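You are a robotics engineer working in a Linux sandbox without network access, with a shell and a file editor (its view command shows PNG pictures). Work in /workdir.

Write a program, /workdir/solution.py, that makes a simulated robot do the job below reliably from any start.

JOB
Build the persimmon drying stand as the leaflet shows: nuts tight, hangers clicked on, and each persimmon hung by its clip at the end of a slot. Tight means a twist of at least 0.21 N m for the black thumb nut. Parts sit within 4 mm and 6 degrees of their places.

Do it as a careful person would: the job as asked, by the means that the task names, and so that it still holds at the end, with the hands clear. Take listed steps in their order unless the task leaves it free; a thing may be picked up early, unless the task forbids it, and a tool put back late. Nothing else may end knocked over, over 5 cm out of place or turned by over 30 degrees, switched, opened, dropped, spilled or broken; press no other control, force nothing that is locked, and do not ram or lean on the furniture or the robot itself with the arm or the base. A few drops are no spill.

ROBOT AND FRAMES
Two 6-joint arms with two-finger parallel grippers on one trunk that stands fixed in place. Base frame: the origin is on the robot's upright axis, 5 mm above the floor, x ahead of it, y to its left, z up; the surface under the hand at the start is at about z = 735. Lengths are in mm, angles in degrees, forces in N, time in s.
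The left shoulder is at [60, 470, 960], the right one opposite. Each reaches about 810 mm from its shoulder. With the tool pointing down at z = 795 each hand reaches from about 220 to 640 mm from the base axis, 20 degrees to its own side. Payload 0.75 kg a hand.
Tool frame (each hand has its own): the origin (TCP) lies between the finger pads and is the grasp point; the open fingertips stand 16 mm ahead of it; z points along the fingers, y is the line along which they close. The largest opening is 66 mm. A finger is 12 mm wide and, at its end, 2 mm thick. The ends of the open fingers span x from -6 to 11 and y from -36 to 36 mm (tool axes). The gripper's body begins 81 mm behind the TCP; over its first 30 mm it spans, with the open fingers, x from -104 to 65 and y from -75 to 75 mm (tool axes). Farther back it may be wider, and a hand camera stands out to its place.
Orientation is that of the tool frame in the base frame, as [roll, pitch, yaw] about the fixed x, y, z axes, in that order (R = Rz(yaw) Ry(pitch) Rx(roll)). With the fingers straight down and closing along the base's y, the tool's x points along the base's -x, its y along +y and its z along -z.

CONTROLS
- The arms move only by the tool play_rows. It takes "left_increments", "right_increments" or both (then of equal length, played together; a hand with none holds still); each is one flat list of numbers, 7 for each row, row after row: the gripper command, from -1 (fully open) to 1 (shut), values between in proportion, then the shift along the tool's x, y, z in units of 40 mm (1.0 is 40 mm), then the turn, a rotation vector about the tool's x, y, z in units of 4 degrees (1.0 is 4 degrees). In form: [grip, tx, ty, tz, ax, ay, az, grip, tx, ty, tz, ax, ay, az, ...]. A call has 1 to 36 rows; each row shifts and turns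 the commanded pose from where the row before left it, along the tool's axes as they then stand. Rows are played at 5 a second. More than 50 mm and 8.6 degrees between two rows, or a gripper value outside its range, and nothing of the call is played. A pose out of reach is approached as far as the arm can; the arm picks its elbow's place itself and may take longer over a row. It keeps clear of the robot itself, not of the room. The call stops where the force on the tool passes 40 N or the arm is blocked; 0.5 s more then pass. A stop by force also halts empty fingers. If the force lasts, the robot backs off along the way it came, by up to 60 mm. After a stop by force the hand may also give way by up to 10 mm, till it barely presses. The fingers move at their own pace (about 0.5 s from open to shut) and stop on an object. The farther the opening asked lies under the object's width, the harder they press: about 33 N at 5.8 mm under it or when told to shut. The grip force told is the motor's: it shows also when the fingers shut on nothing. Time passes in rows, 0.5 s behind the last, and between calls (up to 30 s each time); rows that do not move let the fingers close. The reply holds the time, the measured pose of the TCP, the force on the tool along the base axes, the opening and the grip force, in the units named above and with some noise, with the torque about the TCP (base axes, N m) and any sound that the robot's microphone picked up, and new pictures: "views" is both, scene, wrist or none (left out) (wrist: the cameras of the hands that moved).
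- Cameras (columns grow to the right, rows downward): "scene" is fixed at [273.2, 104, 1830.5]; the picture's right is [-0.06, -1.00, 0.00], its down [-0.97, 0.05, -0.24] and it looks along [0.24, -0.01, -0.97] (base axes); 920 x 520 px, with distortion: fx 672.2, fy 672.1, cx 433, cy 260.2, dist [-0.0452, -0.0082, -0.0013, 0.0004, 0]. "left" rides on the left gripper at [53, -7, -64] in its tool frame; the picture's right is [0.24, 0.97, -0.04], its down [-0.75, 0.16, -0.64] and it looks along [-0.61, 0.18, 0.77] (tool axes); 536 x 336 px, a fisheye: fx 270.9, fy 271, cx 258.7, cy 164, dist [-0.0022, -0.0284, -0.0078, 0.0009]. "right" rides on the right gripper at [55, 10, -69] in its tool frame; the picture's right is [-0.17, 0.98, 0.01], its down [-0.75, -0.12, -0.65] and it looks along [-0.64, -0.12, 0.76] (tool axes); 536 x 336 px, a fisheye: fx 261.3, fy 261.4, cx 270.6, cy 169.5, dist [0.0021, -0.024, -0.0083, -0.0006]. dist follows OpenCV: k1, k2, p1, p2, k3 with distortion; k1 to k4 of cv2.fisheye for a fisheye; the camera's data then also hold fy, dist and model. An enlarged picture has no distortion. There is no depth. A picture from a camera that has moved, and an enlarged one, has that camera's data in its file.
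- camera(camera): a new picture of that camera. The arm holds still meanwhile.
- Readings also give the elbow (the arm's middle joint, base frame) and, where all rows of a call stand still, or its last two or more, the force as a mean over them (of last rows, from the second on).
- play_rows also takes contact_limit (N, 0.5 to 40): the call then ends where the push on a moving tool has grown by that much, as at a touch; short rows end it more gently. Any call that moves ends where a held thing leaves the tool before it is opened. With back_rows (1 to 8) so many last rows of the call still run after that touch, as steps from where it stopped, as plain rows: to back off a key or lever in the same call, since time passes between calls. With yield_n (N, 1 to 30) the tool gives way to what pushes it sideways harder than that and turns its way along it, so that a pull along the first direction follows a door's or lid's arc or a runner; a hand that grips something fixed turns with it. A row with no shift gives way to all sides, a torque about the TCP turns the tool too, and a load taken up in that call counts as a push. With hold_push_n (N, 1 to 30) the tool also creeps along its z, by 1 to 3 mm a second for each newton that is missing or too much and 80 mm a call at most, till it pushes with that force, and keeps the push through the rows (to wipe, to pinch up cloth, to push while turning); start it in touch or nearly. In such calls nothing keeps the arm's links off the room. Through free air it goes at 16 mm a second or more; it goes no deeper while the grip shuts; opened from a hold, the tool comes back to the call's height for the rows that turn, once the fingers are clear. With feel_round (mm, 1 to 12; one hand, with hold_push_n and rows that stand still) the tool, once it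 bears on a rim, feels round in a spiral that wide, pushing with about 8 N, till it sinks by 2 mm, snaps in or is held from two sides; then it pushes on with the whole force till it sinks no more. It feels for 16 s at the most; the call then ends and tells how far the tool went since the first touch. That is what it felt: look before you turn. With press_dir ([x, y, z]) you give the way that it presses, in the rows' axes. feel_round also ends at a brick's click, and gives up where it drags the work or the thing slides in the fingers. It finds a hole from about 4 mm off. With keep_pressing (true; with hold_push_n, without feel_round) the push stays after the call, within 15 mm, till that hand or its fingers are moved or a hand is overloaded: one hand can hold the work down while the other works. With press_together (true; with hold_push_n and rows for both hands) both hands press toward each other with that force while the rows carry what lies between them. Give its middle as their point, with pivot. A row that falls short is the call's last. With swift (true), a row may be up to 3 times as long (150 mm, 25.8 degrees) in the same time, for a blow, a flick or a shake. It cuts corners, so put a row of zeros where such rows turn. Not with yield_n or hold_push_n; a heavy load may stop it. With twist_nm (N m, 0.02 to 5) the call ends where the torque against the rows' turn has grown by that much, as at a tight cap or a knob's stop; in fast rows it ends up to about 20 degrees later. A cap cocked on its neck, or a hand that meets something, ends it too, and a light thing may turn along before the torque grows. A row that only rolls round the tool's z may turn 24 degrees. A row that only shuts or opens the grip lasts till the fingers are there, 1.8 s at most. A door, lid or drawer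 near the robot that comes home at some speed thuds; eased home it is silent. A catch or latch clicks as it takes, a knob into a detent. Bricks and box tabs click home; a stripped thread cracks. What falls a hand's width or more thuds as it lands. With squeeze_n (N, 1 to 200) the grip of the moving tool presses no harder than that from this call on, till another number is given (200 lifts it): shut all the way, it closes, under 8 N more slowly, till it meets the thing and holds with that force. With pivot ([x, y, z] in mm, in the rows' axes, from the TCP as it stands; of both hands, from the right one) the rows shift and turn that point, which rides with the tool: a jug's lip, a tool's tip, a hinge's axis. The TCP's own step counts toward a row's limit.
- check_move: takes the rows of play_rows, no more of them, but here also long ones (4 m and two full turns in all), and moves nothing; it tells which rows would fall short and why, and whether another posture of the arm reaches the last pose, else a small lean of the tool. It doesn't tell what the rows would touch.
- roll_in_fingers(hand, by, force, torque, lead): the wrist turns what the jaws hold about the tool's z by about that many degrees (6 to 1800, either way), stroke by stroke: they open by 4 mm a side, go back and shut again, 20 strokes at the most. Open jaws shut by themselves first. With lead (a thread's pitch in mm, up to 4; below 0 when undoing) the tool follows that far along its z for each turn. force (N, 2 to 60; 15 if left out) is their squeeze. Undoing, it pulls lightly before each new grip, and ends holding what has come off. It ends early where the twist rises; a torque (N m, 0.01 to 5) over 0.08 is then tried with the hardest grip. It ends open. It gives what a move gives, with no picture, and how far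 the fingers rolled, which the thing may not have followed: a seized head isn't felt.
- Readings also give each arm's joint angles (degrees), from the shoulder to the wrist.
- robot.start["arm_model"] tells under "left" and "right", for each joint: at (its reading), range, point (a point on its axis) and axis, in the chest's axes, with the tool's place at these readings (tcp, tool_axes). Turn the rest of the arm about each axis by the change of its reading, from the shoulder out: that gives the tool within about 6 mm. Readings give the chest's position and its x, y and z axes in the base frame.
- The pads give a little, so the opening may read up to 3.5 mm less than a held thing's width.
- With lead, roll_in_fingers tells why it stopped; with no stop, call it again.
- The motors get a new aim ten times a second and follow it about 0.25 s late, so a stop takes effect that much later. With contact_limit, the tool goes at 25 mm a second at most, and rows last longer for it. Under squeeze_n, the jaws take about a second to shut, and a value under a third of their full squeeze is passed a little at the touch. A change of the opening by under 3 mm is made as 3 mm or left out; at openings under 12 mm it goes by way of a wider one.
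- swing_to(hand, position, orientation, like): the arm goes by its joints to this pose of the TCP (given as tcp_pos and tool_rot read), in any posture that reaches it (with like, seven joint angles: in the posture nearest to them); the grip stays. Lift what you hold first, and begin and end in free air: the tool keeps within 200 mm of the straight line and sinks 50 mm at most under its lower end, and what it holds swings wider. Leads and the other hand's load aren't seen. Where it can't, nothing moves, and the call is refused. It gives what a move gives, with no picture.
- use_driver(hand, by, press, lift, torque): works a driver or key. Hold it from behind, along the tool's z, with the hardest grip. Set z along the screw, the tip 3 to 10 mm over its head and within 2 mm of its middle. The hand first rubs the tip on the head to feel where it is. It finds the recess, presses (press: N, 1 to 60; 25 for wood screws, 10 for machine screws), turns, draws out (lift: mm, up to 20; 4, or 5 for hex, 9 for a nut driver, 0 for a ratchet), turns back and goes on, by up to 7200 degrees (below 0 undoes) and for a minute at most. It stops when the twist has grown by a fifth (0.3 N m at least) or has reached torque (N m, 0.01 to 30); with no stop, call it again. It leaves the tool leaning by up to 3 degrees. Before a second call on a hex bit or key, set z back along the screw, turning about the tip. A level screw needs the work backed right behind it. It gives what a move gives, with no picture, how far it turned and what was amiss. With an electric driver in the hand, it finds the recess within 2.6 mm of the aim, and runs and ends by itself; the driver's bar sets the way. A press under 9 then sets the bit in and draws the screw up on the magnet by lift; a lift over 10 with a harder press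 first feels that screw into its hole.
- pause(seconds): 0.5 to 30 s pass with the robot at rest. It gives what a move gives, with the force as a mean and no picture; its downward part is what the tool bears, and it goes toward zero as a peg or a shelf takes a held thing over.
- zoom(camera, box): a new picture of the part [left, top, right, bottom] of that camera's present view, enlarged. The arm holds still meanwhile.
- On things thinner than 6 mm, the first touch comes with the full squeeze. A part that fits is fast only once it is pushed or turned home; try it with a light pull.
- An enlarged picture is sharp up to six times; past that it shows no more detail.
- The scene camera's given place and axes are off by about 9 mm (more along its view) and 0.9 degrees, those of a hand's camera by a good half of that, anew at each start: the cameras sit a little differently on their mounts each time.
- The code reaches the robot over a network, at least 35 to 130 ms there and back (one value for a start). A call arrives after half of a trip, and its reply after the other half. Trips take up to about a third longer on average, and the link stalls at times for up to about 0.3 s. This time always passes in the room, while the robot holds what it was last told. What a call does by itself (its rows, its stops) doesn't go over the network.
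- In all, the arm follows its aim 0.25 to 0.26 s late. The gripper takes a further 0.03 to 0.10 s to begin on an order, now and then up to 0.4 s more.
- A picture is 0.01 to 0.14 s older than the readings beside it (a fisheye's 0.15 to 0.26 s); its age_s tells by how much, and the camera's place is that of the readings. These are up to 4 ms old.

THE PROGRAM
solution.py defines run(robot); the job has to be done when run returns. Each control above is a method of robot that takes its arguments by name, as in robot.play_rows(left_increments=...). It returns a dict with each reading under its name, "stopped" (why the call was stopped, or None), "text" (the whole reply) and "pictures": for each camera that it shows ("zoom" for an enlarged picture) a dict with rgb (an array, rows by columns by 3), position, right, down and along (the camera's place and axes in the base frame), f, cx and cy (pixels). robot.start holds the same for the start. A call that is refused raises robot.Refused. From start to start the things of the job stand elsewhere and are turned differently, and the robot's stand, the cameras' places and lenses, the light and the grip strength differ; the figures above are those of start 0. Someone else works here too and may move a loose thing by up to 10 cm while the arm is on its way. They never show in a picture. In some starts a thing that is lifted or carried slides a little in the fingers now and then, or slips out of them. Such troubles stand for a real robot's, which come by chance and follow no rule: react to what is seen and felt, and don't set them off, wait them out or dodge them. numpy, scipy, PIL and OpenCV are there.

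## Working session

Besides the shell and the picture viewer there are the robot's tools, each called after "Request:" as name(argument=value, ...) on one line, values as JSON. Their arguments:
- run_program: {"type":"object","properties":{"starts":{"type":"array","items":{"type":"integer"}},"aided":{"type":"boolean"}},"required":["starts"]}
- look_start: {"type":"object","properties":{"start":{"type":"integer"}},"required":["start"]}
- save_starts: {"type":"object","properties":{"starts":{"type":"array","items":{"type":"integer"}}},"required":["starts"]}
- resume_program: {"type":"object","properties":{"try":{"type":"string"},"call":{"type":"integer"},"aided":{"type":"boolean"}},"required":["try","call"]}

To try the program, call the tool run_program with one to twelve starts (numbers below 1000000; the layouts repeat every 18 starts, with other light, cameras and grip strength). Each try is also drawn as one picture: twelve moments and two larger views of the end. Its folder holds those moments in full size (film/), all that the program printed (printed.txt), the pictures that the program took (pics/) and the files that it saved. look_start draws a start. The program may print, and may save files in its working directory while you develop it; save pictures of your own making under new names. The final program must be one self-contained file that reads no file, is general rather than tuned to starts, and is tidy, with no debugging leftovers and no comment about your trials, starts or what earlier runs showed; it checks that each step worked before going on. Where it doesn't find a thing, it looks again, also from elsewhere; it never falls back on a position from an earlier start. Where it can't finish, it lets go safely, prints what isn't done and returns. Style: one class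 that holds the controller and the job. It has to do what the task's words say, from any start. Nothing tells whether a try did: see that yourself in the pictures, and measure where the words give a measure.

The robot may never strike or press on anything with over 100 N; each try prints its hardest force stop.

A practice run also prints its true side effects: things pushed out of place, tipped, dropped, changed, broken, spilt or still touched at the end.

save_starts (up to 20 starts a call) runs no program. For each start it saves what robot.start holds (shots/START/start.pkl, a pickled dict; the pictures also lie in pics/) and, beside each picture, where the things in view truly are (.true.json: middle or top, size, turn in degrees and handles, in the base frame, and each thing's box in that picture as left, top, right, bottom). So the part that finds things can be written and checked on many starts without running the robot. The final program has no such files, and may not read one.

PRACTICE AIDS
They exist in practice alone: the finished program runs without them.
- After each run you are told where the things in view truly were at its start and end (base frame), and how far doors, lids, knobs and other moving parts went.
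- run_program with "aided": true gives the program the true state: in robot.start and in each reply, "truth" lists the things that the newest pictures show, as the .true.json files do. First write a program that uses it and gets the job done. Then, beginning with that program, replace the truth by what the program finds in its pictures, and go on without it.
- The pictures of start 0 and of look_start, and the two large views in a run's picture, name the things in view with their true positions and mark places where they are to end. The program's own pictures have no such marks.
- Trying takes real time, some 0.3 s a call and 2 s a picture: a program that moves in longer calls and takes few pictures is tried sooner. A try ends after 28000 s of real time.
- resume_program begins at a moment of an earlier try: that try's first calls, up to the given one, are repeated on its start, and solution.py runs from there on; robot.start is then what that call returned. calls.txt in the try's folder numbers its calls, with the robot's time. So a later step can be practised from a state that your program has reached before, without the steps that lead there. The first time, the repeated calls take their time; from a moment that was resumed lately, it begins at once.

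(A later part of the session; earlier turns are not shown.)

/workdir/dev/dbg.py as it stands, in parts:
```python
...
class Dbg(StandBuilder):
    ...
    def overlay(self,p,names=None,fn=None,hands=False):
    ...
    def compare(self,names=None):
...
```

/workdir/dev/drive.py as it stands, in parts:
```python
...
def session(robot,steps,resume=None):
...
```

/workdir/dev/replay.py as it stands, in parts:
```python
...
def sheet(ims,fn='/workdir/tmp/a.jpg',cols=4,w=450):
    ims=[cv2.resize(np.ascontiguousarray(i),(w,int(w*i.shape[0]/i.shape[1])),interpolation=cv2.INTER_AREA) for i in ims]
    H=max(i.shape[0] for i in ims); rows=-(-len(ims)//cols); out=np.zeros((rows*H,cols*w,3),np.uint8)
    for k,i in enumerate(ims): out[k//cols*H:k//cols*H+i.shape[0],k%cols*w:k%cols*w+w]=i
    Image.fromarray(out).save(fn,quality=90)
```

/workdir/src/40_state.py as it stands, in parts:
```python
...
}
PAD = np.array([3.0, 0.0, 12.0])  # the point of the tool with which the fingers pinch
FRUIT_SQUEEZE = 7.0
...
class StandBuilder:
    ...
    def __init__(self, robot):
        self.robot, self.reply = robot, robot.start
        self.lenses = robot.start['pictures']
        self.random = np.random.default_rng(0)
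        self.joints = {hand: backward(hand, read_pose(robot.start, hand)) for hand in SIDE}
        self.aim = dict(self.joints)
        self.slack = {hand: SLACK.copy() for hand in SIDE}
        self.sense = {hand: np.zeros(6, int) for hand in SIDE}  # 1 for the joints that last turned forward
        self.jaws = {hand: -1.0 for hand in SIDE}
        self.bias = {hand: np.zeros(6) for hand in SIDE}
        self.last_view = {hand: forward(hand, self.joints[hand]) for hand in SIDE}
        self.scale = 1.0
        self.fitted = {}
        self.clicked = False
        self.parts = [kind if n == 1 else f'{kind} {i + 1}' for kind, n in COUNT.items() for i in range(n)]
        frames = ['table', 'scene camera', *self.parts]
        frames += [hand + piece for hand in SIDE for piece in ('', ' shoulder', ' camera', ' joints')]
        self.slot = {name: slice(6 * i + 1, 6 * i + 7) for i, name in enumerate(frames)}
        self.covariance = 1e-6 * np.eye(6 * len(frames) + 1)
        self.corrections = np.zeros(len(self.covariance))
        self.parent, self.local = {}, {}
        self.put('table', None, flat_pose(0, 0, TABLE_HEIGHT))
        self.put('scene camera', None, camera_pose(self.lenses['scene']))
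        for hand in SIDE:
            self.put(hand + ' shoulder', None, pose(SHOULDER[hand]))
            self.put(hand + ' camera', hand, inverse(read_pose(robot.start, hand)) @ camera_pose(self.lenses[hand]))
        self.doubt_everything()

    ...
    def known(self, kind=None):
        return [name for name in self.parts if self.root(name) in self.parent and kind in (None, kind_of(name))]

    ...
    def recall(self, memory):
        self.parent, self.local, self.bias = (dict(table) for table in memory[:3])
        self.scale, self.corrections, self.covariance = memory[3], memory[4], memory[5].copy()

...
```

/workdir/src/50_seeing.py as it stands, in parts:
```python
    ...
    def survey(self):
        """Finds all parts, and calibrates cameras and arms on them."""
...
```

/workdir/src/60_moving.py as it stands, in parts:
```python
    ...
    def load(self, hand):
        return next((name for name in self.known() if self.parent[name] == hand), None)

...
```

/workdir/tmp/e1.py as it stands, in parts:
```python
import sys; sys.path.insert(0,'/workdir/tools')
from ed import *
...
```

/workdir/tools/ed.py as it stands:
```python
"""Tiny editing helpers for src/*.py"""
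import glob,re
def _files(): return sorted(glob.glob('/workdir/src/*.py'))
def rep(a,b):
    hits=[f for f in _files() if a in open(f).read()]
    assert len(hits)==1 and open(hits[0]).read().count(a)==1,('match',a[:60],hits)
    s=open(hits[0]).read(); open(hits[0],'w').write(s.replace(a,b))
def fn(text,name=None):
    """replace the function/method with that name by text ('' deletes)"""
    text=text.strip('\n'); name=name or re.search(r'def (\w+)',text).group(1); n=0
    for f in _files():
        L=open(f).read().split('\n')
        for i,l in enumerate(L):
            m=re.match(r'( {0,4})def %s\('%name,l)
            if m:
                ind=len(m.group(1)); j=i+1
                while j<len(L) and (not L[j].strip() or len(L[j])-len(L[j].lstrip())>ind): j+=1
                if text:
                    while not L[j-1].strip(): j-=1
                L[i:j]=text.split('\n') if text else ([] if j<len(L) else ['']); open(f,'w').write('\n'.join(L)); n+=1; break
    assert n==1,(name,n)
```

Request:
run_program(starts=[1,2,3,4,5,7], aided=true)

```text
start 1: the program ran to its end; ended at 326 s after 126 calls; force stops 0; side effects: ps nut is still touched; picture: runs/032_start1/film.png
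truly, at the start (base frame, mm): drying stand sole middle [597.0, 47.0, 752.0], turned -93.0 degrees; notched beam middle [392.0, 54.0, 750.0], turned -84.0 degrees; stand post middle [560.0, -195.0, 825.0], turned 85.0 degrees; stand post middle [626.0, -200.0, 825.0], turned 171.0 degrees; peeled persimmon middle [371.0, 282.0, 778.0], turned -107.0 degrees; peeled persimmon middle [532.0, 279.0, 778.0], turned -73.0 degrees; peeled persimmon middle [606.0, 302.0, 778.0], turned -103.0 degrees; peeled persimmon middle [408.0, 408.0, 778.0], turned -122.0 degrees; peeled persimmon middle [495.0, 400.0, 778.0], turned -104.0 degrees; peeled persimmon middle [659.0, 390.0, 778.0], turned -113.0 degrees; black thumb nut middle [343.0, -75.0, 747.0], turned -73.0 degrees; black thumb nut middle [326.0, -169.0, 747.0], turned -64.0 degrees; green fruit hanger middle [378.0, -294.0, 756.0], turned 5.0 degrees; green fruit hanger middle [493.0, -296.0, 756.0], turned 6.0 degrees; green fruit hanger middle [698.0, -363.0, 756.0], turned 16.0 degrees; post block middle [593.0, -197.0, 752.0], turned -95.0 degrees
truly, at the end (base frame, mm): drying stand sole middle [597.0, 47.0, 752.0], turned -93.0 degrees; notched beam middle [392.0, 54.0, 750.0], turned -84.0 degrees; stand post middle [560.0, -195.0, 825.0], turned 85.0 degrees; stand post middle [626.0, -200.0, 825.0], turned 171.0 degrees; peeled persimmon middle [371.0, 282.0, 778.0], turned -107.0 degrees; peeled persimmon middle [532.0, 279.0, 778.0], turned -73.0 degrees; peeled persimmon middle [606.0, 302.0, 778.0], turned -103.0 degrees; peeled persimmon middle [408.0, 408.0, 778.0], turned -122.0 degrees; peeled persimmon middle [495.0, 400.0, 778.0], turned -104.0 degrees; peeled persimmon middle [659.0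, 390.0, 778.0], turned -113.0 degrees; black thumb nut middle [326.0, -221.0, 747.0], turned -38.0 degrees; black thumb nut middle [326.0, -169.0, 747.0], turned -64.0 degrees; green fruit hanger middle [378.0, -294.0, 756.0], turned 5.0 degrees; green fruit hanger middle [493.0, -296.0, 756.0], turned 6.0 degrees; green fruit hanger middle [698.0, -363.0, 756.0], turned 16.0 degrees; post block middle [593.0, -197.0, 752.0], turned -95.0 degrees

start 2: the program ran to its end; ended at 216 s after 85 calls; force stops 0; side effects: ps nut is still touched; picture: runs/032_start2/film.png
truly, at the start (base frame, mm): drying stand sole middle [594.0, 92.0, 746.0], turned -101.0 degrees; notched beam middle [395.0, 34.0, 744.0], turned -84.0 degrees; stand post middle [625.0, -180.0, 815.0], turned 98.0 degrees; stand post middle [687.0, -170.0, 815.0], turned 98.0 degrees; peeled persimmon middle [412.0, 307.0, 770.0], turned -105.0 degrees; peeled persimmon middle [486.0, 338.0, 770.0], turned -83.0 degrees; peeled persimmon middle [636.0, 320.0, 770.0], turned -98.0 degrees; peeled persimmon middle [274.0, 381.0, 770.0], turned -64.0 degrees; peeled persimmon middle [433.0, 407.0, 770.0], turned -104.0 degrees; peeled persimmon middle [492.0, 446.0, 770.0], turned -89.0 degrees; black thumb nut middle [524.0, -205.0, 741.0], turned -96.0 degrees; black thumb nut middle [543.0, -132.0, 741.0], turned -92.0 degrees; green fruit hanger middle [480.0, -374.0, 749.0], turned 9.0 degrees; green fruit hanger middle [572.0, -333.0, 749.0], turned 11.0 degrees; green fruit hanger middle [678.0, -328.0, 749.0], turned -23.0 degrees
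truly, at the end (base frame, mm): drying stand sole middle [594.0, 92.0, 746.0], turned -101.0 degrees; notched beam middle [395.0, 34.0, 744.0], turned -84.0 degrees; stand post middle [625.0, -180.0, 815.0], turned 98.0 degrees; stand post middle [687.0, -170.0, 815.0], turned 98.0 degrees; peeled persimmon middle [412.0, 307.0, 770.0], turned -105.0 degrees; peeled persimmon middle [486.0, 338.0, 770.0], turned -83.0 degrees; peeled persimmon middle [636.0, 320.0, 770.0], turned -98.0 degrees; peeled persimmon middle [274.0, 381.0, 770.0], turned -64.0 degrees; peeled persimmon middle [433.0, 407.0, 770.0], turned -104.0 degrees; peeled persimmon middle [492.0, 446.0, 770.0], turned -89.0 degrees; black thumb nut middle [524.0, -205.0, 741.0], turned -96.0 degrees; black thumb nut middle [573.0, -224.0, 742.0], turned -92.0 degrees; green fruit hanger middle [480.0, -374.0, 749.0], turned 9.0 degrees; green fruit hanger middle [572.0, -333.0, 749.0], turned 11.0 degrees; green fruit hanger middle [678.0, -328.0, 749.0], turned -23.0 degrees; post block middle [656.0, -175.0, 746.0], turned -82.0 degrees

start 3: the program ran to its end; ended at 314 s after 124 calls; force stops 0; side effects: ps fruit is still touched; picture: runs/032_start3/film.png
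truly, at the start (base frame, mm): drying stand sole middle [596.0, -65.0, 754.0], turned -108.0 degrees; notched beam middle [375.0, -30.0, 752.0], turned -121.0 degrees; stand post middle [494.0, -320.0, 822.0], turned 75.0 degrees; stand post middle [553.0, -336.0, 822.0], turned 161.0 degrees; peeled persimmon middle [373.0, 181.0, 778.0], turned -103.0 degrees; peeled persimmon middle [482.0, 175.0, 778.0], turned -71.0 degrees; peeled persimmon middle [671.0, 149.0, 778.0], turned -94.0 degrees; peeled persimmon middle [496.0, 302.0, 778.0], turned -142.0 degrees; peeled persimmon middle [576.0, 272.0, 778.0], turned -69.0 degrees; peeled persimmon middle [702.0, 250.0, 778.0], turned -95.0 degrees; black thumb nut middle [426.0, -266.0, 749.0], turned -99.0 degrees; black thumb nut middle [299.0, -298.0, 749.0], turned -129.0 degrees; green fruit hanger middle [370.0, -451.0, 757.0], turned 24.0 degrees; green fruit hanger middle [455.0, -444.0, 757.0], turned 6.0 degrees; green fruit hanger middle [572.0, -494.0, 757.0], turned 37.0 degrees; post block middle [524.0, -328.0, 754.0], turned -105.0 degrees
truly, at the end (base frame, mm): drying stand sole middle [596.0, -65.0, 754.0], turned -108.0 degrees; notched beam middle [375.0, -30.0, 752.0], turned -121.0 degrees; stand post middle [494.0, -320.0, 822.0], turned 75.0 degrees; stand post middle [553.0, -336.0, 822.0], turned 161.0 degrees; peeled persimmon middle [373.0, 181.0, 778.0], turned -103.0 degrees; peeled persimmon middle [493.0, 195.0, 778.0], turned -70.0 degrees; peeled persimmon middle [671.0, 149.0, 778.0], turned -94.0 degrees; peeled persimmon middle [496.0, 302.0, 778.0], turned -142.0 degrees; peeled persimmon middle [576.0, 272.0, 778.0], turned -69.0 degrees; peeled persimmon middle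 [702.0, 250.0, 778.0], turned -95.0 degrees; black thumb nut middle [426.0, -266.0, 749.0], turned -99.0 degrees; black thumb nut middle [299.0, -298.0, 749.0], turned -129.0 degrees; green fruit hanger middle [370.0, -451.0, 757.0], turned 24.0 degrees; green fruit hanger middle [455.0, -444.0, 757.0], turned 6.0 degrees; green fruit hanger middle [572.0, -494.0, 757.0], turned 37.0 degrees; drying stand leaflet middle [846.0, -64.0, 882.0], turned -99.0 degrees

start 4: the program ran to its end; ended at 156 s after 76 calls; force stops 0; side effects: ps fruit is still touched; picture: runs/032_start4/film.png
truly, at the start (base frame, mm): drying stand sole middle [576.0, -50.0, 753.0], turned -81.0 degrees; notched beam middle [427.0, -115.0, 751.0], turned -70.0 degrees; stand post middle [673.0, -271.0, 820.0], turned 100.0 degrees; stand post middle [733.0, -262.0, 820.0], turned 98.0 degrees; peeled persimmon middle [369.0, 188.0, 776.0], turned -97.0 degrees; peeled persimmon middle [463.0, 172.0, 776.0], turned -81.0 degrees; peeled persimmon middle [552.0, 176.0, 776.0], turned -72.0 degrees; peeled persimmon middle [309.0, 257.0, 776.0], turned -53.0 degrees; peeled persimmon middle [385.0, 267.0, 776.0], turned -84.0 degrees; peeled persimmon middle [575.0, 326.0, 776.0], turned -68.0 degrees; black thumb nut middle [535.0, -265.0, 748.0], turned -57.0 degrees; black thumb nut middle [434.0, -338.0, 748.0], turned -51.0 degrees; green fruit hanger middle [571.0, -445.0, 756.0], turned 21.0 degrees; green fruit hanger middle [649.0, -402.0, 756.0], turned 11.0 degrees; green fruit hanger middle [759.0, -414.0, 756.0], turned 53.0 degrees; post block middle [703.0, -266.0, 753.0], turned -82.0 degrees
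truly, at the end (base frame, mm): drying stand sole middle [576.0, -50.0, 753.0], turned -81.0 degrees; notched beam middle [427.0, -115.0, 751.0], turned -70.0 degrees; stand post middle [673.0, -271.0, 820.0], turned 100.0 degrees; stand post middle [733.0, -262.0, 820.0], turned 98.0 degrees; peeled persimmon middle [369.0, 188.0, 776.0], turned -97.0 degrees; peeled persimmon middle [470.0, 232.0, 777.0], turned -83.0 degrees; peeled persimmon middle [552.0, 176.0, 776.0], turned -72.0 degrees; peeled persimmon middle [309.0, 257.0, 776.0], turned -53.0 degrees; peeled persimmon middle [385.0, 267.0, 776.0], turned -84.0 degrees; peeled persimmon middle [575.0, 326.0, 776.0], turned -68.0 degrees; black thumb nut middle [535.0, -265.0, 748.0], turned -57.0 degrees; black thumb nut middle [434.0, -338.0, 748.0], turned -51.0 degrees; green fruit hanger middle [571.0, -445.0, 756.0], turned 21.0 degrees; green fruit hanger middle [649.0, -402.0, 756.0], turned 11.0 degrees; green fruit hanger middle [759.0, -414.0, 756.0], turned 53.0 degrees; drying stand leaflet middle [815.0, 83.0, 873.0], turned -88.0 degrees

start 5: the program ran to its end; ended at 151 s after 72 calls; force stops 0; side effects: ps nut is still touched; picture: runs/032_start5/film.png
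truly, at the start (base frame, mm): drying stand sole middle [568.0, -9.0, 758.0], turned -100.0 degrees; notched beam middle [430.0, -6.0, 756.0], turned -96.0 degrees; stand post middle [516.0, -259.0, 834.0], turned 86.0 degrees; stand post middle [584.0, -264.0, 834.0], turned 86.0 degrees; peeled persimmon middle [355.0, 150.0, 785.0], turned -108.0 degrees; peeled persimmon middle [529.0, 245.0, 785.0], turned -104.0 degrees; peeled persimmon middle [630.0, 206.0, 785.0], turned -82.0 degrees; peeled persimmon middle [324.0, 256.0, 785.0], turned -136.0 degrees; peeled persimmon middle [523.0, 356.0, 785.0], turned -99.0 degrees; peeled persimmon middle [640.0, 324.0, 785.0], turned -73.0 degrees; black thumb nut middle [312.0, -91.0, 753.0], turned -79.0 degrees; black thumb nut middle [320.0, -194.0, 753.0], turned -90.0 degrees; green fruit hanger middle [419.0, -421.0, 762.0], turned 21.0 degrees; green fruit hanger middle [521.0, -403.0, 762.0], turned -2.0 degrees; green fruit hanger middle [655.0, -344.0, 762.0], turned 0.0 degrees; post block middle [550.0, -262.0, 758.0], turned -94.0 degrees
truly, at the end (base frame, mm): drying stand sole middle [568.0, -9.0, 758.0], turned -100.0 degrees; notched beam middle [430.0, -6.0, 756.0], turned -96.0 degrees; stand post middle [516.0, -259.0, 834.0], turned 86.0 degrees; stand post middle [584.0, -264.0, 834.0], turned 86.0 degrees; peeled persimmon middle [355.0, 150.0, 785.0], turned -108.0 degrees; peeled persimmon middle [529.0, 245.0, 785.0], turned -104.0 degrees; peeled persimmon middle [630.0, 206.0, 785.0], turned -82.0 degrees; peeled persimmon middle [324.0, 256.0, 785.0], turned -136.0 degrees; peeled persimmon middle [523.0, 356.0, 785.0], turned -99.0 degrees; peeled persimmon middle [640.0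, 324.0, 785.0], turned -73.0 degrees; black thumb nut middle [281.0, -221.0, 753.0], turned -7.0 degrees; black thumb nut middle [320.0, -194.0, 753.0], turned -90.0 degrees; green fruit hanger middle [419.0, -421.0, 762.0], turned 21.0 degrees; green fruit hanger middle [521.0, -403.0, 762.0], turned -2.0 degrees; green fruit hanger middle [655.0, -344.0, 762.0], turned 0.0 degrees; post block middle [550.0, -262.0, 758.0], turned -94.0 degrees

start 7: the program ran to its end; ended at 676 s after 209 calls; force stops 0; side effects: ps fruit is still touched; picture: runs/032_start7/film.png
truly, at the start (base frame, mm): drying stand sole middle [573.0, -14.0, 747.0], turned -95.0 degrees; notched beam middle [425.0, 7.0, 745.0], turned -99.0 degrees; stand post middle [509.0, -242.0, 820.0], turned 77.0 degrees; stand post middle [575.0, -256.0, 820.0], turned -99.0 degrees; peeled persimmon middle [345.0, 175.0, 773.0], turned -118.0 degrees; peeled persimmon middle [504.0, 230.0, 773.0], turned -112.0 degrees; peeled persimmon middle [639.0, 201.0, 773.0], turned -126.0 degrees; peeled persimmon middle [379.0, 349.0, 773.0], turned -55.0 degrees; peeled persimmon middle [509.0, 326.0, 773.0], turned -79.0 degrees; peeled persimmon middle [602.0, 345.0, 773.0], turned -108.0 degrees; black thumb nut middle [370.0, -193.0, 741.0], turned -60.0 degrees; black thumb nut middle [377.0, -296.0, 741.0], turned -118.0 degrees; green fruit hanger middle [452.0, -395.0, 750.0], turned -20.0 degrees; green fruit hanger middle [544.0, -384.0, 750.0], turned 6.0 degrees; green fruit hanger middle [685.0, -411.0, 750.0], turned 11.0 degrees; post block middle [542.0, -249.0, 747.0], turned -103.0 degrees
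truly, at the end (base frame, mm): drying stand sole middle [573.0, -14.0, 747.0], turned -95.0 degrees; notched beam middle [425.0, 7.0, 745.0], turned -99.0 degrees; stand post middle [509.0, -242.0, 820.0], turned 77.0 degrees; stand post middle [575.0, -256.0, 820.0], turned -99.0 degrees; peeled persimmon middle [345.0, 272.0, 773.0], turned -104.0 degrees; peeled persimmon middle [504.0, 230.0, 773.0], turned -112.0 degrees; peeled persimmon middle [639.0, 201.0, 773.0], turned -126.0 degrees; peeled persimmon middle [379.0, 349.0, 773.0], turned -55.0 degrees; peeled persimmon middle [509.0, 326.0, 773.0], turned -79.0 degrees; peeled persimmon middle [602.0, 345.0, 773.0], turned -108.0 degrees; black thumb nut middle [370.0, -193.0, 741.0], turned -60.0 degrees; black thumb nut middle [377.0, -296.0, 741.0], turned -118.0 degrees; green fruit hanger middle [452.0, -395.0, 750.0], turned -20.0 degrees; green fruit hanger middle [544.0, -384.0, 750.0], turned 6.0 degrees; green fruit hanger middle [685.0, -411.0, 750.0], turned 11.0 degrees
```

```bash
cd /workdir; for s in 1 2 3 4 5 7; do echo == $s; cut -c1-220 runs/032_start$s/log.txt | grep -v "^  " | head -14; done; tail -8 runs/032_start5/log.txt
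```

```text
== 1
[ 175   105] SURVEY 15 1.03 [-5.4 -5.8 -1.0 -0.1 0.1] post 2 MISSING
[ 175   105] CK survey 49
[ 194   105] FIND post 2
[ 376   292] FOUND post 2 NOT
[ 376   292] refreshed
[ 377   292] GRASP nut 2 right lean 15 w 29.36 [339 -78 738]
nut 2@52r:0.75 nut 2@52r:0.00 [ 384   307] look nut 2 d[0.0 -0.2 -0.0]0.1 e[-4.0 -3.3 -1.3 -0.6 0.1]
[ 386   311] settle 1 [0.4 0.8 -3.9] [0.0 0.6 -0.1] 0.34
nut 2@53r:0.77 nut 2@53r:0.00 [ 390   315] look nut 2 d[-0.0 -0.0 -0.5]0.2 e[-3.4 -3.8 -0.7 0.5 0.2]
nut 2@54r:0.73 nut 2@54r:0.00 [ 395   320] look nut 2 d[0.0 -0.0 -0.0]0.1 e[-4.7 -3.5 -0.8 0.1 0.0]
[ 399   326] push 4 0.54 [-1.2 -1.0 -0.7]
[ 399   326] Traceback (most recent call last):
AttributeError: 'Drv' object has no attribute 'way_out'. Did you mean: 'lay_out'?

== 2
[ 166   104] SURVEY 15 0.98 [2.5 6.3 -0.6 0.2 0.1] beam MISSING persimmon 1[-3.6 -1.3 0.1 -0.2 0.2] persimmon 2[-4.1 0.7 0.1 -0.2 -0.0] persimmon 3[-4.4 -1.2 0.2 -0.2 0.1] persimmon 4[-3.5 -2.8 0.4 -0.2 0.1] persimmon 5[
[ 166   104] CK survey 49
[ 184   104] FIND beam
[ 260   165] FOUND beam [397.0 35.5 731.9] 0.07 [2.0 1.5 -1.3 0.1 0.1]
[ 260   165] refreshed
[ 260   165] GRASP nut 2 right lean 20 w 27.93 [545 -129 732]
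nut 2@37r:0.79 nut 2@37r:0.00 [ 274   196] look nut 2 d[-0.1 -0.8 0.1]0.5 e[2.3 1.7 -1.2 -0.4 0.1]
[ 276   200] settle 1 [0.3 0.6 -3.7] [0.3 0.2 -0.7] 0.23
nut 2@38r:0.83 nut 2@38r:0.00 [ 280   204] look nut 2 d[1.0 -0.1 0.4]0.3 e[2.4 1.6 -0.8 -0.8 0.4]
nut 2@39r:0.82 nut 2@39r:0.00 [ 285   208] look nut 2 d[0.0 -0.0 -0.0]0.2 e[2.7 2.2 -0.3 -0.5 0.1]
[ 292   216] push 7 0.51 [-5.5 -2.6 -1.7]
[ 292   216] Traceback (most recent call last):
AttributeError: 'Drv' object has no attribute 'way_out'. Did you mean: 'lay_out'?

== 3
[ 163   101] SURVEY 15 0.96 [3.4 5.1 0.7 0.0 0.0] post 2 MISSING
[ 163   101] CK survey 49
[ 184   101] FIND post 2
[ 357   280] FOUND post 2 [498.2 -315.1 766.8] 0.03 [4.2 4.9 -0.4 0.3 0.0]
[ 357   280] refreshed
[ 357   280] GRASP persimmon 6 left lean 5 w 14.4 [484 180 742]
persimmon 6@51l:0.91 persimmon 6@51l:0.00 [ 366   297] look persimmon 6 d[-0.2 -0.1 0.2]0.4 e[2.1 5.0 0.9 0.0 0.1]
[ 368   301] settle 2 [1.4 -0.3 -3.4] [0.3 0.1 0.0] 0.21
persimmon 6@52l:0.82 persimmon 6@52l:0.00 [ 372   306] look persimmon 6 d[-0.1 0.4 0.9]0.5 e[2.1 4.5 0.4 0.0 -0.3]
persimmon 6@53l:0.83 persimmon 6@53l:0.00 [ 374   308] look persimmon 6 d[0.1 0.1 0.4]0.2 e[2.2 4.8 -0.2 0.0 0.2]
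[ 379   314] push 4 -1.14 [-0.7 0.3 1.1]
[ 379   314] Traceback (most recent call last):
AttributeError: 'Drv' object has no attribute 'way_out'. Did you mean: 'lay_out'?

== 4
[ 163   102] SURVEY 16 0.95 [-2.0 -7.2 -1.5 -0.0 0.1]
[ 163   102] CK survey 49
[ 183   102] refreshed
[ 184   102] GRASP persimmon 6 left lean 0 w 14.25 [464 165 739]
persimmon 6@34l:0.91 persimmon 6@34l:0.00 [ 190   134] look persimmon 6 d[0.2 -0.4 0.2]1.8 e[1.0 -7.4 -0.4 0.0 0.1]
[ 193   140] settle 4 [-1.5 0.2 -4.2] [0.8 -0.0 0.4] 0.4
persimmon 6@35l:0.82 persimmon 6@35l:0.00 [ 198   145] look persimmon 6 d[0.1 0.4 0.6]0.4 e[0.4 -7.3 -1.6 0.0 -0.3]
persimmon 6@36l:0.82 persimmon 6@36l:0.00 [ 201   148] look persimmon 6 d[0.1 0.1 0.2]0.2 e[1.3 -7.6 -1.8 0.0 -0.9]
[ 206   156] push 6 -0.65 [-1.3 0.7 0.8]
[ 206   156] Traceback (most recent call last):
AttributeError: 'Drv' object has no attribute 'way_out'. Did you mean: 'lay_out'?

[ 206   156] CK end 76
== 5
[ 163   104] SURVEY 16 1.07 [-8.4 -0.6 -1.5 0.0 0.2] nut 1[-0.1 0.1 -0.3 15.2 -0.1]
[ 163   104] CK survey 49
[ 183   104] refreshed
[ 184   104] GRASP nut 2 right lean 20 w 30.5 [303 -92 742]
nut 2@34r:0.66 nut 2@34r:0.00 [ 190   130] look nut 2 d[-0.2 -0.5 0.0]0.1 e[-9.0 -1.2 -2.0 -0.0 0.0]
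[ 193   135] settle 2 [-2.2 0.5 -5.3] [0.3 0.1 -0.3] 0.11
nut 2@35r:0.79 nut 2@35r:0.00 [ 196   139] look nut 2 d[-0.0 -0.0 -0.1]0.1 e[-8.8 -0.6 -1.4 -0.0 0.3]
nut 2@36r:0.74 nut 2@36r:0.00 [ 202   146] look nut 2 d[-0.0 0.0 0.0]0.1 e[-9.4 -0.2 -0.9 -0.1 0.4]
[ 206   151] push 4 0.35 [-1.5 -3.0 -0.2]
[ 206   151] Traceback (most recent call last):
AttributeError: 'Drv' object has no attribute 'way_out'. Did you mean: 'lay_out'?

[ 206   151] CK end 72
== 7
[ 186   103] SURVEY 11 1.05 [-3.8 -27.0 2.5 0.0 0.2] sole[-3.7 -1.0 -0.6 -0.9 0.2] persimmon 3[4.4 4.0 -0.8 0.0 -0.1] persimmon 4[4.3 -1.2 -0.5 0.0 0.1] persimmon 6[0.3 5.0 0.0 0.0 -0.1] post 1[-8.1 0.0 1.7 0.0 -0.0] pos
[ 186   103] CK survey 49
[ 204   103] FIND hanger 1
[ 276   176] FOUND hanger 1 [433.2 -423.2 736.7] 0.03 [-18.8 -28.2 3.6 -0.5 0.0]
[ 276   176] FIND hanger 2
[ 412   319] FOUND hanger 2 NOT
[ 412   319] FIND hanger 3
[ 533   456] FOUND hanger 3 NOT
[ 533   456] FIND nut 1
[ 604   493] FOUND nut 1 [380.9 -323.4 744.1] 1.65 [3.7 -27.2 11.6 -1.2 1.7]
[ 604   493] FIND nut 2
[ 785   628] FOUND nut 2 [346.9 -289.0 763.9] 0.03 [-30.1 7.1 31.4 -1.1 0.0]
[ 785   628] refreshed
[ 786   628] GRASP persimmon 6 left lean 10 w 15.75 [341 152 736]
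    self.release(hand, parent)
    ~~~~~~~~~~~~^^^^^^^^^^^^^^
  File "core.py", line 1242, in release
    self.way_out[hand] = 60 * UP
    ^^^^^^^^^^^^
AttributeError: 'Drv' object has no attribute 'way_out'. Did you mean: 'lay_out'?

[ 206   151] CK end 72
```

```bash
cd /workdir && python3 - <<'E'
import sys; sys.path.insert(0,'/workdir/tools')
from ed import *
rep("        self.fitted = {}\n","        self.way_out = {hand: 60 * UP for hand in SIDE}\n        self.fitted = {}  # the steps that are done, each with its part\n")
rep("PAD = np.array(","""# The points of each part that have to meet what bears it.
KEYS = {'post': [(0, 0, -TENON)], 'beam': [(-SPAN, 0, 0), (SPAN, 0, 0)], 'nut': [(0, 0, 0)],
        'hanger': [(0, -14, 0), (0, 14, 0)], 'persimmon': [(0, 0, HEAD_LOW - 6)]}
PAD = np.array(""")
E
cat dev/replay.py; ls runs/*/data.pkl runs/*/survey.pkl; grep SURVEY runs/032_start[27]/log.txt; python3 -m pyflakes --version; python3 -m pylint --version; python3 -m flake8 --version
```

```text
from dbg import *
class Replay(Dbg):
    verbose=True
    def __init__(self, folder):
        self.D=pickle.load(open(folder+'/data.pkl','rb')); self.i=0
        super().__init__(types.SimpleNamespace(start=self.D['start']),None)
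    def swing(self,*a,**k): pass
    def grip(self,*a,**k): pass
    def snap(self,camera,*a,**k):
        P=self.D['pics']
        if P[self.i]['camera']!=camera+' camera':
            if camera=='scene': return []
            while P[self.i]['camera']!=camera+' camera': self.i+=1
        p=P[self.i]; self.i+=1; self.joints=dict(p['joints']); self.drift(self.joints); self.pics.append(p); return [p]
def sheet(ims,fn='/workdir/tmp/a.jpg',cols=4,w=450):
    ims=[cv2.resize(np.ascontiguousarray(i),(w,int(w*i.shape[0]/i.shape[1])),interpolation=cv2.INTER_AREA) for i in ims]
    H=max(i.shape[0] for i in ims); rows=-(-len(ims)//cols); out=np.zeros((rows*H,cols*w,3),np.uint8)
    for k,i in enumerate(ims): out[k//cols*H:k//cols*H+i.shape[0],k%cols*w:k%cols*w+w]=i
    Image.fromarray(out).save(fn,quality=90)
runs/004_start15/data.pkl
runs/004_start16/data.pkl
runs/004_start2/data.pkl
runs/005_start15/data.pkl
runs/006_start15/data.pkl
runs/007_start15/data.pkl
runs/009_start0/data.pkl
runs/009_start16/data.pkl
runs/009_start2/data.pkl
runs/010_start2/data.pkl
runs/011_start0/data.pkl
runs/011_start15/data.pkl
runs/011_start16/data.pkl
runs/011_start2/data.pkl
runs/032_start1/survey.pkl
runs/032_start2/survey.pkl
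runs/032_start3/survey.pkl
runs/032_start4/survey.pkl
runs/032_start5/survey.pkl
runs/032_start7/survey.pkl
runs/032_start2/log.txt:[ 166   104] SURVEY 15 0.98 [2.5 6.3 -0.6 0.2 0.1] beam MISSING persimmon 1[-3.6 -1.3 0.1 -0.2 0.2] persimmon 2[-4.1 0.7 0.1 -0.2 -0.0] persimmon 3[-4.4 -1.2 0.2 -0.2 0.1] persimmon 4[-3.5 -2.8 0.4 -0.2 0.1] persimmon 5[-4.4 -1.7 0.4 -0.2 0.0] persimmon 6[-4.8 -1.0 0.4 -0.2 -0.1]
runs/032_start7/log.txt:[ 186   103] SURVEY 11 1.05 [-3.8 -27.0 2.5 0.0 0.2] sole[-3.7 -1.0 -0.6 -0.9 0.2] persimmon 3[4.4 4.0 -0.8 0.0 -0.1] persimmon 4[4.3 -1.2 -0.5 0.0 0.1] persimmon 6[0.3 5.0 0.0 0.0 -0.1] post 1[-8.1 0.0 1.7 0.0 -0.0] post 2[-8.9 -2.0 1.8 -1.7 0.1] block[-8.6 -1.6 0.0 -1.0 0.1] hanger 1 MISSING hanger 2 MISSING hanger 3 MISSING nut 1 MISSING nut 2 MISSING
python3.13: No module named pyflakes
python3.13: No module named pylint
python3.13: No module named flake8
```

```bash
cd /workdir && cat > dev/sv.py <<'E'
"""Replay surveys: sv.py [-v] folders"""
from replay import *
class SV(Replay):
    def __init__(s,folder):
        s.D=pickle.load(open(folder+'/survey.pkl','rb')); s.i=0; Dbg.__init__(s,types.SimpleNamespace(start=s.D['start']),None); s.quiet=1
    def anchor(s,h): pass
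    def brief(s,tag=''):
        E=s.compare(); m=np.median([e for _,e in E if e is not None] or [np.zeros(5)],0)
        print(tag,len(s.known()),round(s.scale,3),m[:3].round(1),*[n+(str((e-m).round(0)) if e is not None else '?') for n,e in E if e is None or np.abs(e-m).max()>4],f'{time.time()-s.t0:.0f}s',flush=True)
    def search_missing(s,p):
        super().search_missing(p)
        if s.verbose: s.brief('  sm')
    def fit(s,names,pics,*a,**k):
        q=super().fit(names,pics,*a,**k)
        if s.verbose and (len(names)>1 or names[0] in SIDE or k.get('within')): print(f"{len(names) if len(names)>1 else names[0][:3]}:{q:.2f}",end=' ')
        return q
if __name__=='__main__':
    for f in sys.argv[1:]:
        if f!='-v': B=SV(f); B.verbose='-v' in sys.argv; B.survey(); B.brief(f[-11:])
E
cd dev; (python3 sv.py -v ../runs/032_start{7,1} > /tmp/k1 2>&1 & python3 sv.py -v ../runs/032_start{2,3} > /tmp/k2 2>&1; wait); cat /tmp/k1 /tmp/k2 | cut -c1-700
python3 - <<'E'
from sv import *
B=SV('../runs/032_start7'); B.recall(B.D['memory']); P=B.D['pics']; print(len(P),[ (p['rgb'].shape[:2]) for p in P[:9]])
sheet([B.overlay(P[i]) for i in (0,1,8,10,11,12,18,20,21,22,23,24)],cols=4,w=400)
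E
```

```text
  sm 13 1.07 [-20.9 -61.9   0.6] sole[ 6.  1. -1. -0.  0.] beam? persimmon 1[ 18. 107.   0.   1.   0.] persimmon 2[11.  9.  0.  1. -0.] persimmon 3[11. 16.  0.  1. -0.] persimmon 4[16.  8.  0.  1.  0.] persimmon 5[12.  4.  0.  1. -0.] persimmon 6? post 2[ 0. -8.  1. -1.  0.] block[-1. -5. -1. -1.  0.] hanger 1[ -1. -16.  -0.  -0.   0.] hanger 2[-8. -6. -0.  0. -0.] hanger 3[ -5. -10.  -0.   0.   0.] nut 1[-6.  0. -0. -0. -0.] nut 2? 16s
lef:0.67 13:0.74 lef:0.67 13:0.82 13:0.78 13:0.65 13:0.85 13:0.81 13:0.75 13:0.84 rig:0.73 13:0.00 rig:0.69 13:0.00 13:0.00 13:0.00 13:0.00 13:0.00 13:0.00 13:0.53 15:0.61 sol:0.65 per:0.80 per:0.78 per:0.80 per:0.76 per:0.79 pos:0.62 pos:0.63 blo:0.58 han:0.00 han:0.00 han:0.00 nut:0.00   sm 11 1.051 [ -3.8 -27.    2.5] persimmon 3[ 4.  4. -1.  0. -0.] persimmon 4[ 4. -1. -1.  0.  0.] persimmon 6[ 0.  5.  0.  0. -0.] post 1[-8.  0.  2.  0. -0.] post 2[-9. -2.  2. -2.  0.] block[-9. -2.  0. -1.  0.] hanger 1? hanger 2? hanger 3? nut 1? nut 2? 47s
/032_start7 11 1.051 [ -3.8 -27.    2.5] persimmon 3[ 4.  4. -1.  0. -0.] persimmon 4[ 4. -1. -1.  0.  0.] persimmon 6[ 0.  5.  0.  0. -0.] post 1[-8.  0.  2.  0. -0.] post 2[-9. -2.  2. -2.  0.] block[-9. -2.  0. -1.  0.] hanger 1? hanger 2? hanger 3? nut 1? nut 2? 47s
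  sm 15 1.013 [-14.9 -13.4   1.4] persimmon 1[-4. -7. -0.  0.  0.] persimmon 2[ 3. -5.  0.  0.  0.] persimmon 3[-1. -5.  0.  0.  0.] persimmon 4[ 0. -7. -0.  0.  0.] persimmon 5[ 2. -7.  0.  0.  0.] persimmon 6[-2. -5. -0.  0.  0.] post 1[-1.  5. -2. -0. -0.] post 2? block[-1.  4.  1.  0. -0.] hanger 1[ 2.  5. -0.  0. -0.] hanger 2[-1.  7. -0.  0. -0.] hanger 3[ 3.  6. -0.  0. -0.] 17s
lef:0.68 15:0.81 lef:0.80 15:0.89 15:0.88 15:0.74 15:0.90 15:0.88 15:0.81 15:0.83 rig:0.72 15:0.77 rig:0.72 15:0.76 15:0.69 15:0.81 15:0.75 15:0.68 15:0.66 15:0.69 17:0.79 sol:0.88 bea:0.83 per:0.88 per:0.88 per:0.89 per:0.85 per:0.84 per:0.83 pos:0.73 blo:0.81 han:0.72 han:0.65 han:0.71 nut:0.70 nut:0.78   sm 15 1.031 [-5.4 -5.8 -1. ] post 2? 37s
/032_start1 15 1.031 [-5.4 -5.8 -1. ] post 2? 37s
  sm 15 0.977 [10.5 10.5  1.1] beam? persimmon 1[-8. -7.  0. -1.  0.] persimmon 2[-9. -0.  0. -1.  0.] persimmon 3[-9. -5.  1. -1. -0.] persimmon 4[ -8. -11.   0.  -1.  -0.] persimmon 5[-10.  -7.   0.  -1.  -0.] persimmon 6[-11.  -5.   0.  -1.  -0.] post 1[ 4.  4. -1.  1.  0.] hanger 1[ 7.  1. -0.  1.  0.] hanger 2[ 7.  4. -0.  0. -0.] hanger 3[ 8. -1. -0.  0.  0.] nut 1[ 5.  0. -0. -0. -0.] 16s
lef:0.73 15:0.86 lef:0.79 15:0.87 15:0.87 15:0.76 15:0.84 15:0.90 15:0.74 15:0.86 rig:0.74 15:0.75 rig:0.76 15:0.70 15:0.75 15:0.83 15:0.79 15:0.77 15:0.79 15:0.77 17:0.79 sol:0.87 per:0.86 per:0.86 per:0.85 per:0.82 per:0.83 per:0.85 pos:0.76 pos:0.79 blo:0.91 han:0.69 han:0.65 han:0.65 nut:0.82 nut:0.81   sm 15 0.978 [ 1.6  6.3 -0.6] beam? 33s
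/032_start2 15 0.978 [ 1.6  6.3 -0.6] beam? 33s
  sm 15 0.966 [ 6.2 20.3 -3.3] persimmon 1[-2.  4.  0. -1.  0.] persimmon 2[-5.  6.  0. -1.  0.] persimmon 3[-5.  3.  0. -1. -0.] persimmon 4[-4.  0.  0. -1. -0.] persimmon 5[-6.  3.  0. -1. -0.] post 1[ 5.  0. -1.  1.  0.] post 2? hanger 1[ 5. -2. -0.  1.  0.] hanger 2[ 7. -2. -0.  0.  0.] hanger 3[ 5. -3. -0.  0.  0.] 16s
lef:0.78 15:0.82 lef:0.74 15:0.84 15:0.83 15:0.75 15:0.83 15:0.86 15:0.76 15:0.77 rig:0.81 15:0.72 rig:0.73 15:0.72 15:0.72 15:0.80 15:0.72 15:0.66 15:0.81 15:0.71 17:0.78 sol:0.89 bea:0.70 per:0.82 per:0.84 per:0.86 per:0.86 per:0.85 per:0.84 pos:0.75 blo:0.78 han:0.74 han:0.66 han:0.62 nut:0.73 nut:0.82   sm 15 0.962 [3.4 5.1 0.7] post 2? 36s
/032_start3 15 0.962 [3.4 5.1 0.7] post 2? 36s
27 [(518, 920), (518, 920), (518, 920), (518, 920), (518, 920), (518, 920), (518, 920), (536, 536), (536, 536)]
```

View /workdir/tmp/a.jpg

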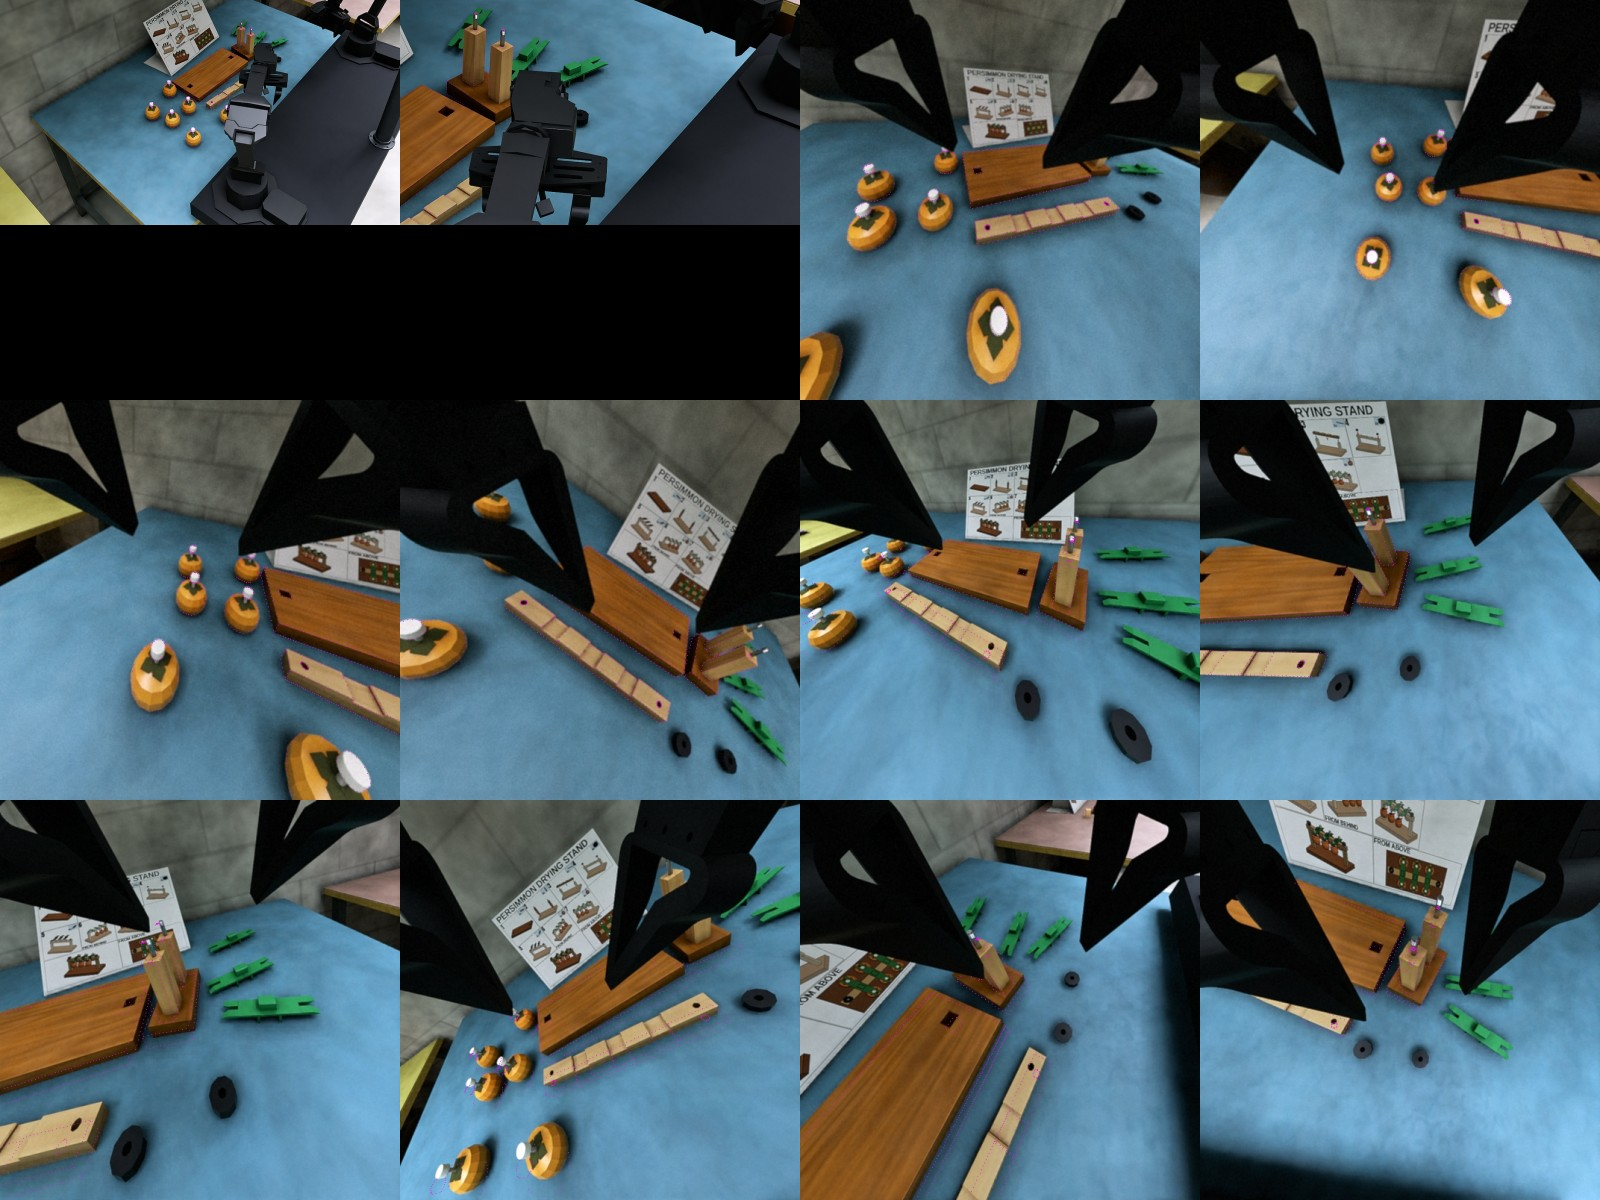

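```bash
cd /workdir && cat > solution.py <<'E'
import sys; sys.path.insert(0,'/workdir/dev')
from drive import *
def steps(B): B.survey()
def run(robot): session(robot,steps)
E
cd dev; python3 - <<'E'
from sv import *
class S2(SV):
    def fit(s,names,pics,*a,**k):
        q=super().fit(names,pics,*a,**k)
        if len(names)>1:
            E=s.compare(); m=np.median([e for _,e in E if e is not None],0); c=s.corrections
            print(m[:3],'sc',round(s.scale,3),'L',c[s.slot['left shoulder']][:5].round(1),s.bias['left'].round(1),'R',s.bias['right'].round(1),'cam',c[s.slot['scene camera']].round(1))
        return q
B=S2('../runs/032_start7'); B.survey(); print(B.lenses['scene']['position'],B.lenses['scene']['along'])
for st in range(18):
    S=pickle.load(open(f'/workdir/shots/{st}/start.pkl','rb'))['pictures']['scene']; print(st,np.round(S['position']),np.round(S['along'],2),round(S['f']),end=' | ')
E
```

```text
  sm 13 1.07 [-20.9 -61.9   0.6] sole[ 6.  1. -1. -0.  0.] beam? persimmon 1[ 18. 107.   0.   1.   0.] persimmon 2[11.  9.  0.  1. -0.] persimmon 3[11. 16.  0.  1. -0.] persimmon 4[16.  8.  0.  1.  0.] persimmon 5[12.  4.  0.  1. -0.] persimmon 6? post 2[ 0. -8.  1. -1.  0.] block[-1. -5. -1. -1.  0.] hanger 1[ -1. -16.  -0.  -0.   0.] hanger 2[-8. -6. -0.  0. -0.] hanger 3[ -5. -10.  -0.   0.   0.] nut 1[-6.  0. -0. -0. -0.] nut 2? 16s
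lef:0.67 13:0.74 [-20.92 -61.49  -8.78] sc 1.072 L [  3.  -11.2   1.6   0.2   0.1] [-2.6  0.3 -1.2 -5.   0.   0.4] R [0. 0. 0. 0. 0. 0.] cam [ 8.6 -4.3 -3.4  0.4  0.8  1.1]
lef:0.67 13:0.82 [-21.18 -61.1   -7.04] sc 1.075 L [ -1.5 -17.4   0.8  -0.8   0.6] [-2.2  0.2 -0.8 -3.3  0.2  0.2] R [0. 0. 0. 0. 0. 0.] cam [ 4.1 -6.8 -8.7  0.4  0.9  1.3]
13:0.78 [-21.59 -60.19  -5.29] sc 1.073 L [ -1.8 -20.6   0.7  -0.5   0.3] [-1.7 -0.1 -0.2 -3.8 -0.1  1.1] R [0. 0. 0. 0. 0. 0.] cam [ 1.7 -7.5 -6.3  0.4  1.   1.3]
13:0.65 [-22.6  -59.52  -3.38] sc 1.066 L [ -3.2 -26.7   0.3  -0.3   0.1] [-1.2  0.4 -0.8 -3.8  0.1  1.5] R [0. 0. 0. 0. 0. 0.] cam [ -0.7 -13.1   3.5   0.2   1.1   1.3]
13:0.85 [-22.76 -59.35  -4.14] sc 1.065 L [ -1.4 -27.9   0.3  -0.3   0. ] [-1.3  0.3 -0.5 -3.7  0.   1.3] R [0. 0. 0. 0. 0. 0.] cam [  0.1 -13.6   5.6   0.2   1.1   1.3]
13:0.81 [-22.78 -59.32  -4.24] sc 1.064 L [ -0.7 -28.1   0.2  -0.3  -0. ] [-1.3  0.2 -0.3 -3.7 -0.1  1.2] R [0. 0. 0. 0. 0. 0.] cam [  0.2 -13.9   6.2   0.2   1.1   1.3]
13:0.75 [-23.12 -59.25  -3.95] sc 1.065 L [ -1.6 -29.    0.   -0.2   0.1] [-1.2  0.2 -0.4 -3.6 -0.1  1.3] R [0. 0. 0. 0. 0. 0.] cam [  1.6 -15.7   6.    0.1   1.    1.3]
13:0.84 [-23.12 -59.2   -4.07] sc 1.064 L [ -1.7 -29.3   0.   -0.2   0.1] [-1.2  0.2 -0.5 -3.6 -0.   1.2] R [0. 0. 0. 0. 0. 0.] cam [  1.3 -15.5   7.6   0.1   1.    1.3]
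rig:0.73 13:0.00 [-23.12 -59.2   -4.07] sc 1.064 L [ -1.7 -29.3   0.   -0.2   0.1] [-1.2  0.2 -0.5 -3.6 -0.   1.2] R [0. 0. 0. 0. 0. 0.] cam [  1.3 -15.5   7.6   0.1   1.    1.3]
rig:0.69 13:0.00 [-23.12 -59.2   -4.07] sc 1.064 L [ -1.7 -29.3   0.   -0.2   0.1] [-1.2  0.2 -0.5 -3.6 -0.   1.2] R [0. 0. 0. 0. 0. 0.] cam [  1.3 -15.5   7.6   0.1   1.    1.3]
13:0.00 [-23.12 -59.2   -4.07] sc 1.064 L [ -1.7 -29.3   0.   -0.2   0.1] [-1.2  0.2 -0.5 -3.6 -0.   1.2] R [0. 0. 0. 0. 0. 0.] cam [  1.3 -15.5   7.6   0.1   1.    1.3]
13:0.00 [-23.12 -59.2   -4.07] sc 1.064 L [ -1.7 -29.3   0.   -0.2   0.1] [-1.2  0.2 -0.5 -3.6 -0.   1.2] R [0. 0. 0. 0. 0. 0.] cam [  1.3 -15.5   7.6   0.1   1.    1.3]
13:0.00 [-23.12 -59.2   -4.07] sc 1.064 L [ -1.7 -29.3   0.   -0.2   0.1] [-1.2  0.2 -0.5 -3.6 -0.   1.2] R [0. 0. 0. 0. 0. 0.] cam [  1.3 -15.5   7.6   0.1   1.    1.3]
13:0.00 [-23.12 -59.2   -4.07] sc 1.064 L [ -1.7 -29.3   0.   -0.2   0.1] [-1.2  0.2 -0.5 -3.6 -0.   1.2] R [0. 0. 0. 0. 0. 0.] cam [  1.3 -15.5   7.6   0.1   1.    1.3]
13:0.00 [-23.12 -59.2   -4.07] sc 1.064 L [ -1.7 -29.3   0.   -0.2   0.1] [-1.2  0.2 -0.5 -3.6 -0.   1.2] R [0. 0. 0. 0. 0. 0.] cam [  1.3 -15.5   7.6   0.1   1.    1.3]
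13:0.53 [-21.79 -58.1   -3.92] sc 1.064 L [ -1.6 -29.    0.3  -0.2   0.2] [-1.1  0.2 -0.5 -3.6 -0.   1.2] R [-3.5 -1.1  0.8 -2.   1.7 -1.3] cam [  2.6 -16.8   6.2   0.1   0.9   1.2]
15:0.61 [-10.7  -28.71   4.2 ] sc 1.052 L [  2.4 -14.1   3.7  -0.2  -0.1] [-0.1  0.1 -0.3 -3.5  0.3  1.3] R [-1.9 -0.4  0.8 -1.8  0.3 -0.1] cam [ -1.6 -12.3   9.1   0.1   0.3   0.8]
sol:0.65 per:0.80 per:0.78 per:0.80 per:0.76 per:0.79 pos:0.62 pos:0.63 blo:0.58 han:0.00 han:0.00 han:0.00 nut:0.00   sm 11 1.051 [ -3.8 -27.    2.5] persimmon 3[ 4.  4. -1.  0. -0.] persimmon 4[ 4. -1. -1.  0.  0.] persimmon 6[ 0.  5.  0.  0. -0.] post 1[-8.  0.  2.  0. -0.] post 2[-9. -2.  2. -2.  0.] block[-9. -2.  0. -1.  0.] hanger 1? hanger 2? hanger 3? nut 1? nut 2? 47s
[-294.4 1090.  1913.9] [ 0.47 -0.63 -0.62]
0 [ 273.  104. 1830.] [ 0.24 -0.01 -0.97] 672 | 1 [ 262.  -55. 1840.] [ 0.27  0.07 -0.96] 646 | 2 [ 250. -740. 1398.] [ 0.31  0.72 -0.62] 529 | 3 [ 363.  193. 1800.] [ 0.17 -0.23 -0.96] 520 | 4 [  98. -342. 2101.] [ 0.34  0.2  -0.92] 659 | 5 [ 224.  -99. 1795.] [ 0.31  0.07 -0.95] 640 | 6 [ 262.  201. 1793.] [ 0.29 -0.09 -0.95] 640 | 7 [-294. 1090. 1914.] [ 0.47 -0.63 -0.62] 672 | 8 [ 218. -422. 1665.] [ 0.34  0.43 -0.84] 460 | 9 [ 131. -131. 2132.] [ 0.31  0.12 -0.94] 659 | 10 [ 175.  -34. 2162.] [ 0.26  0.03 -0.96] 659 | 11 [  56.  658. 1833.] [ 0.39 -0.53 -0.75] 672 | 12 [ 312.  115. 1808.] [ 0.19 -0.03 -0.98] 640 | 13 [ 160. -384. 2111.] [ 0.26  0.25 -0.93] 638 | 14 [ 237. -953. 2180.] [ 0.15  0.61 -0.78] 666 | 15 [ 341. -698. 1450.] [ 0.22  0.7  -0.68] 460 | 16 [ 249.   -4. 1836.] [ 0.27  0.   -0.96] 646 | 17 [ 211. -155. 1758.] [ 0.35  0.2  -0.92] 628 | 
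```

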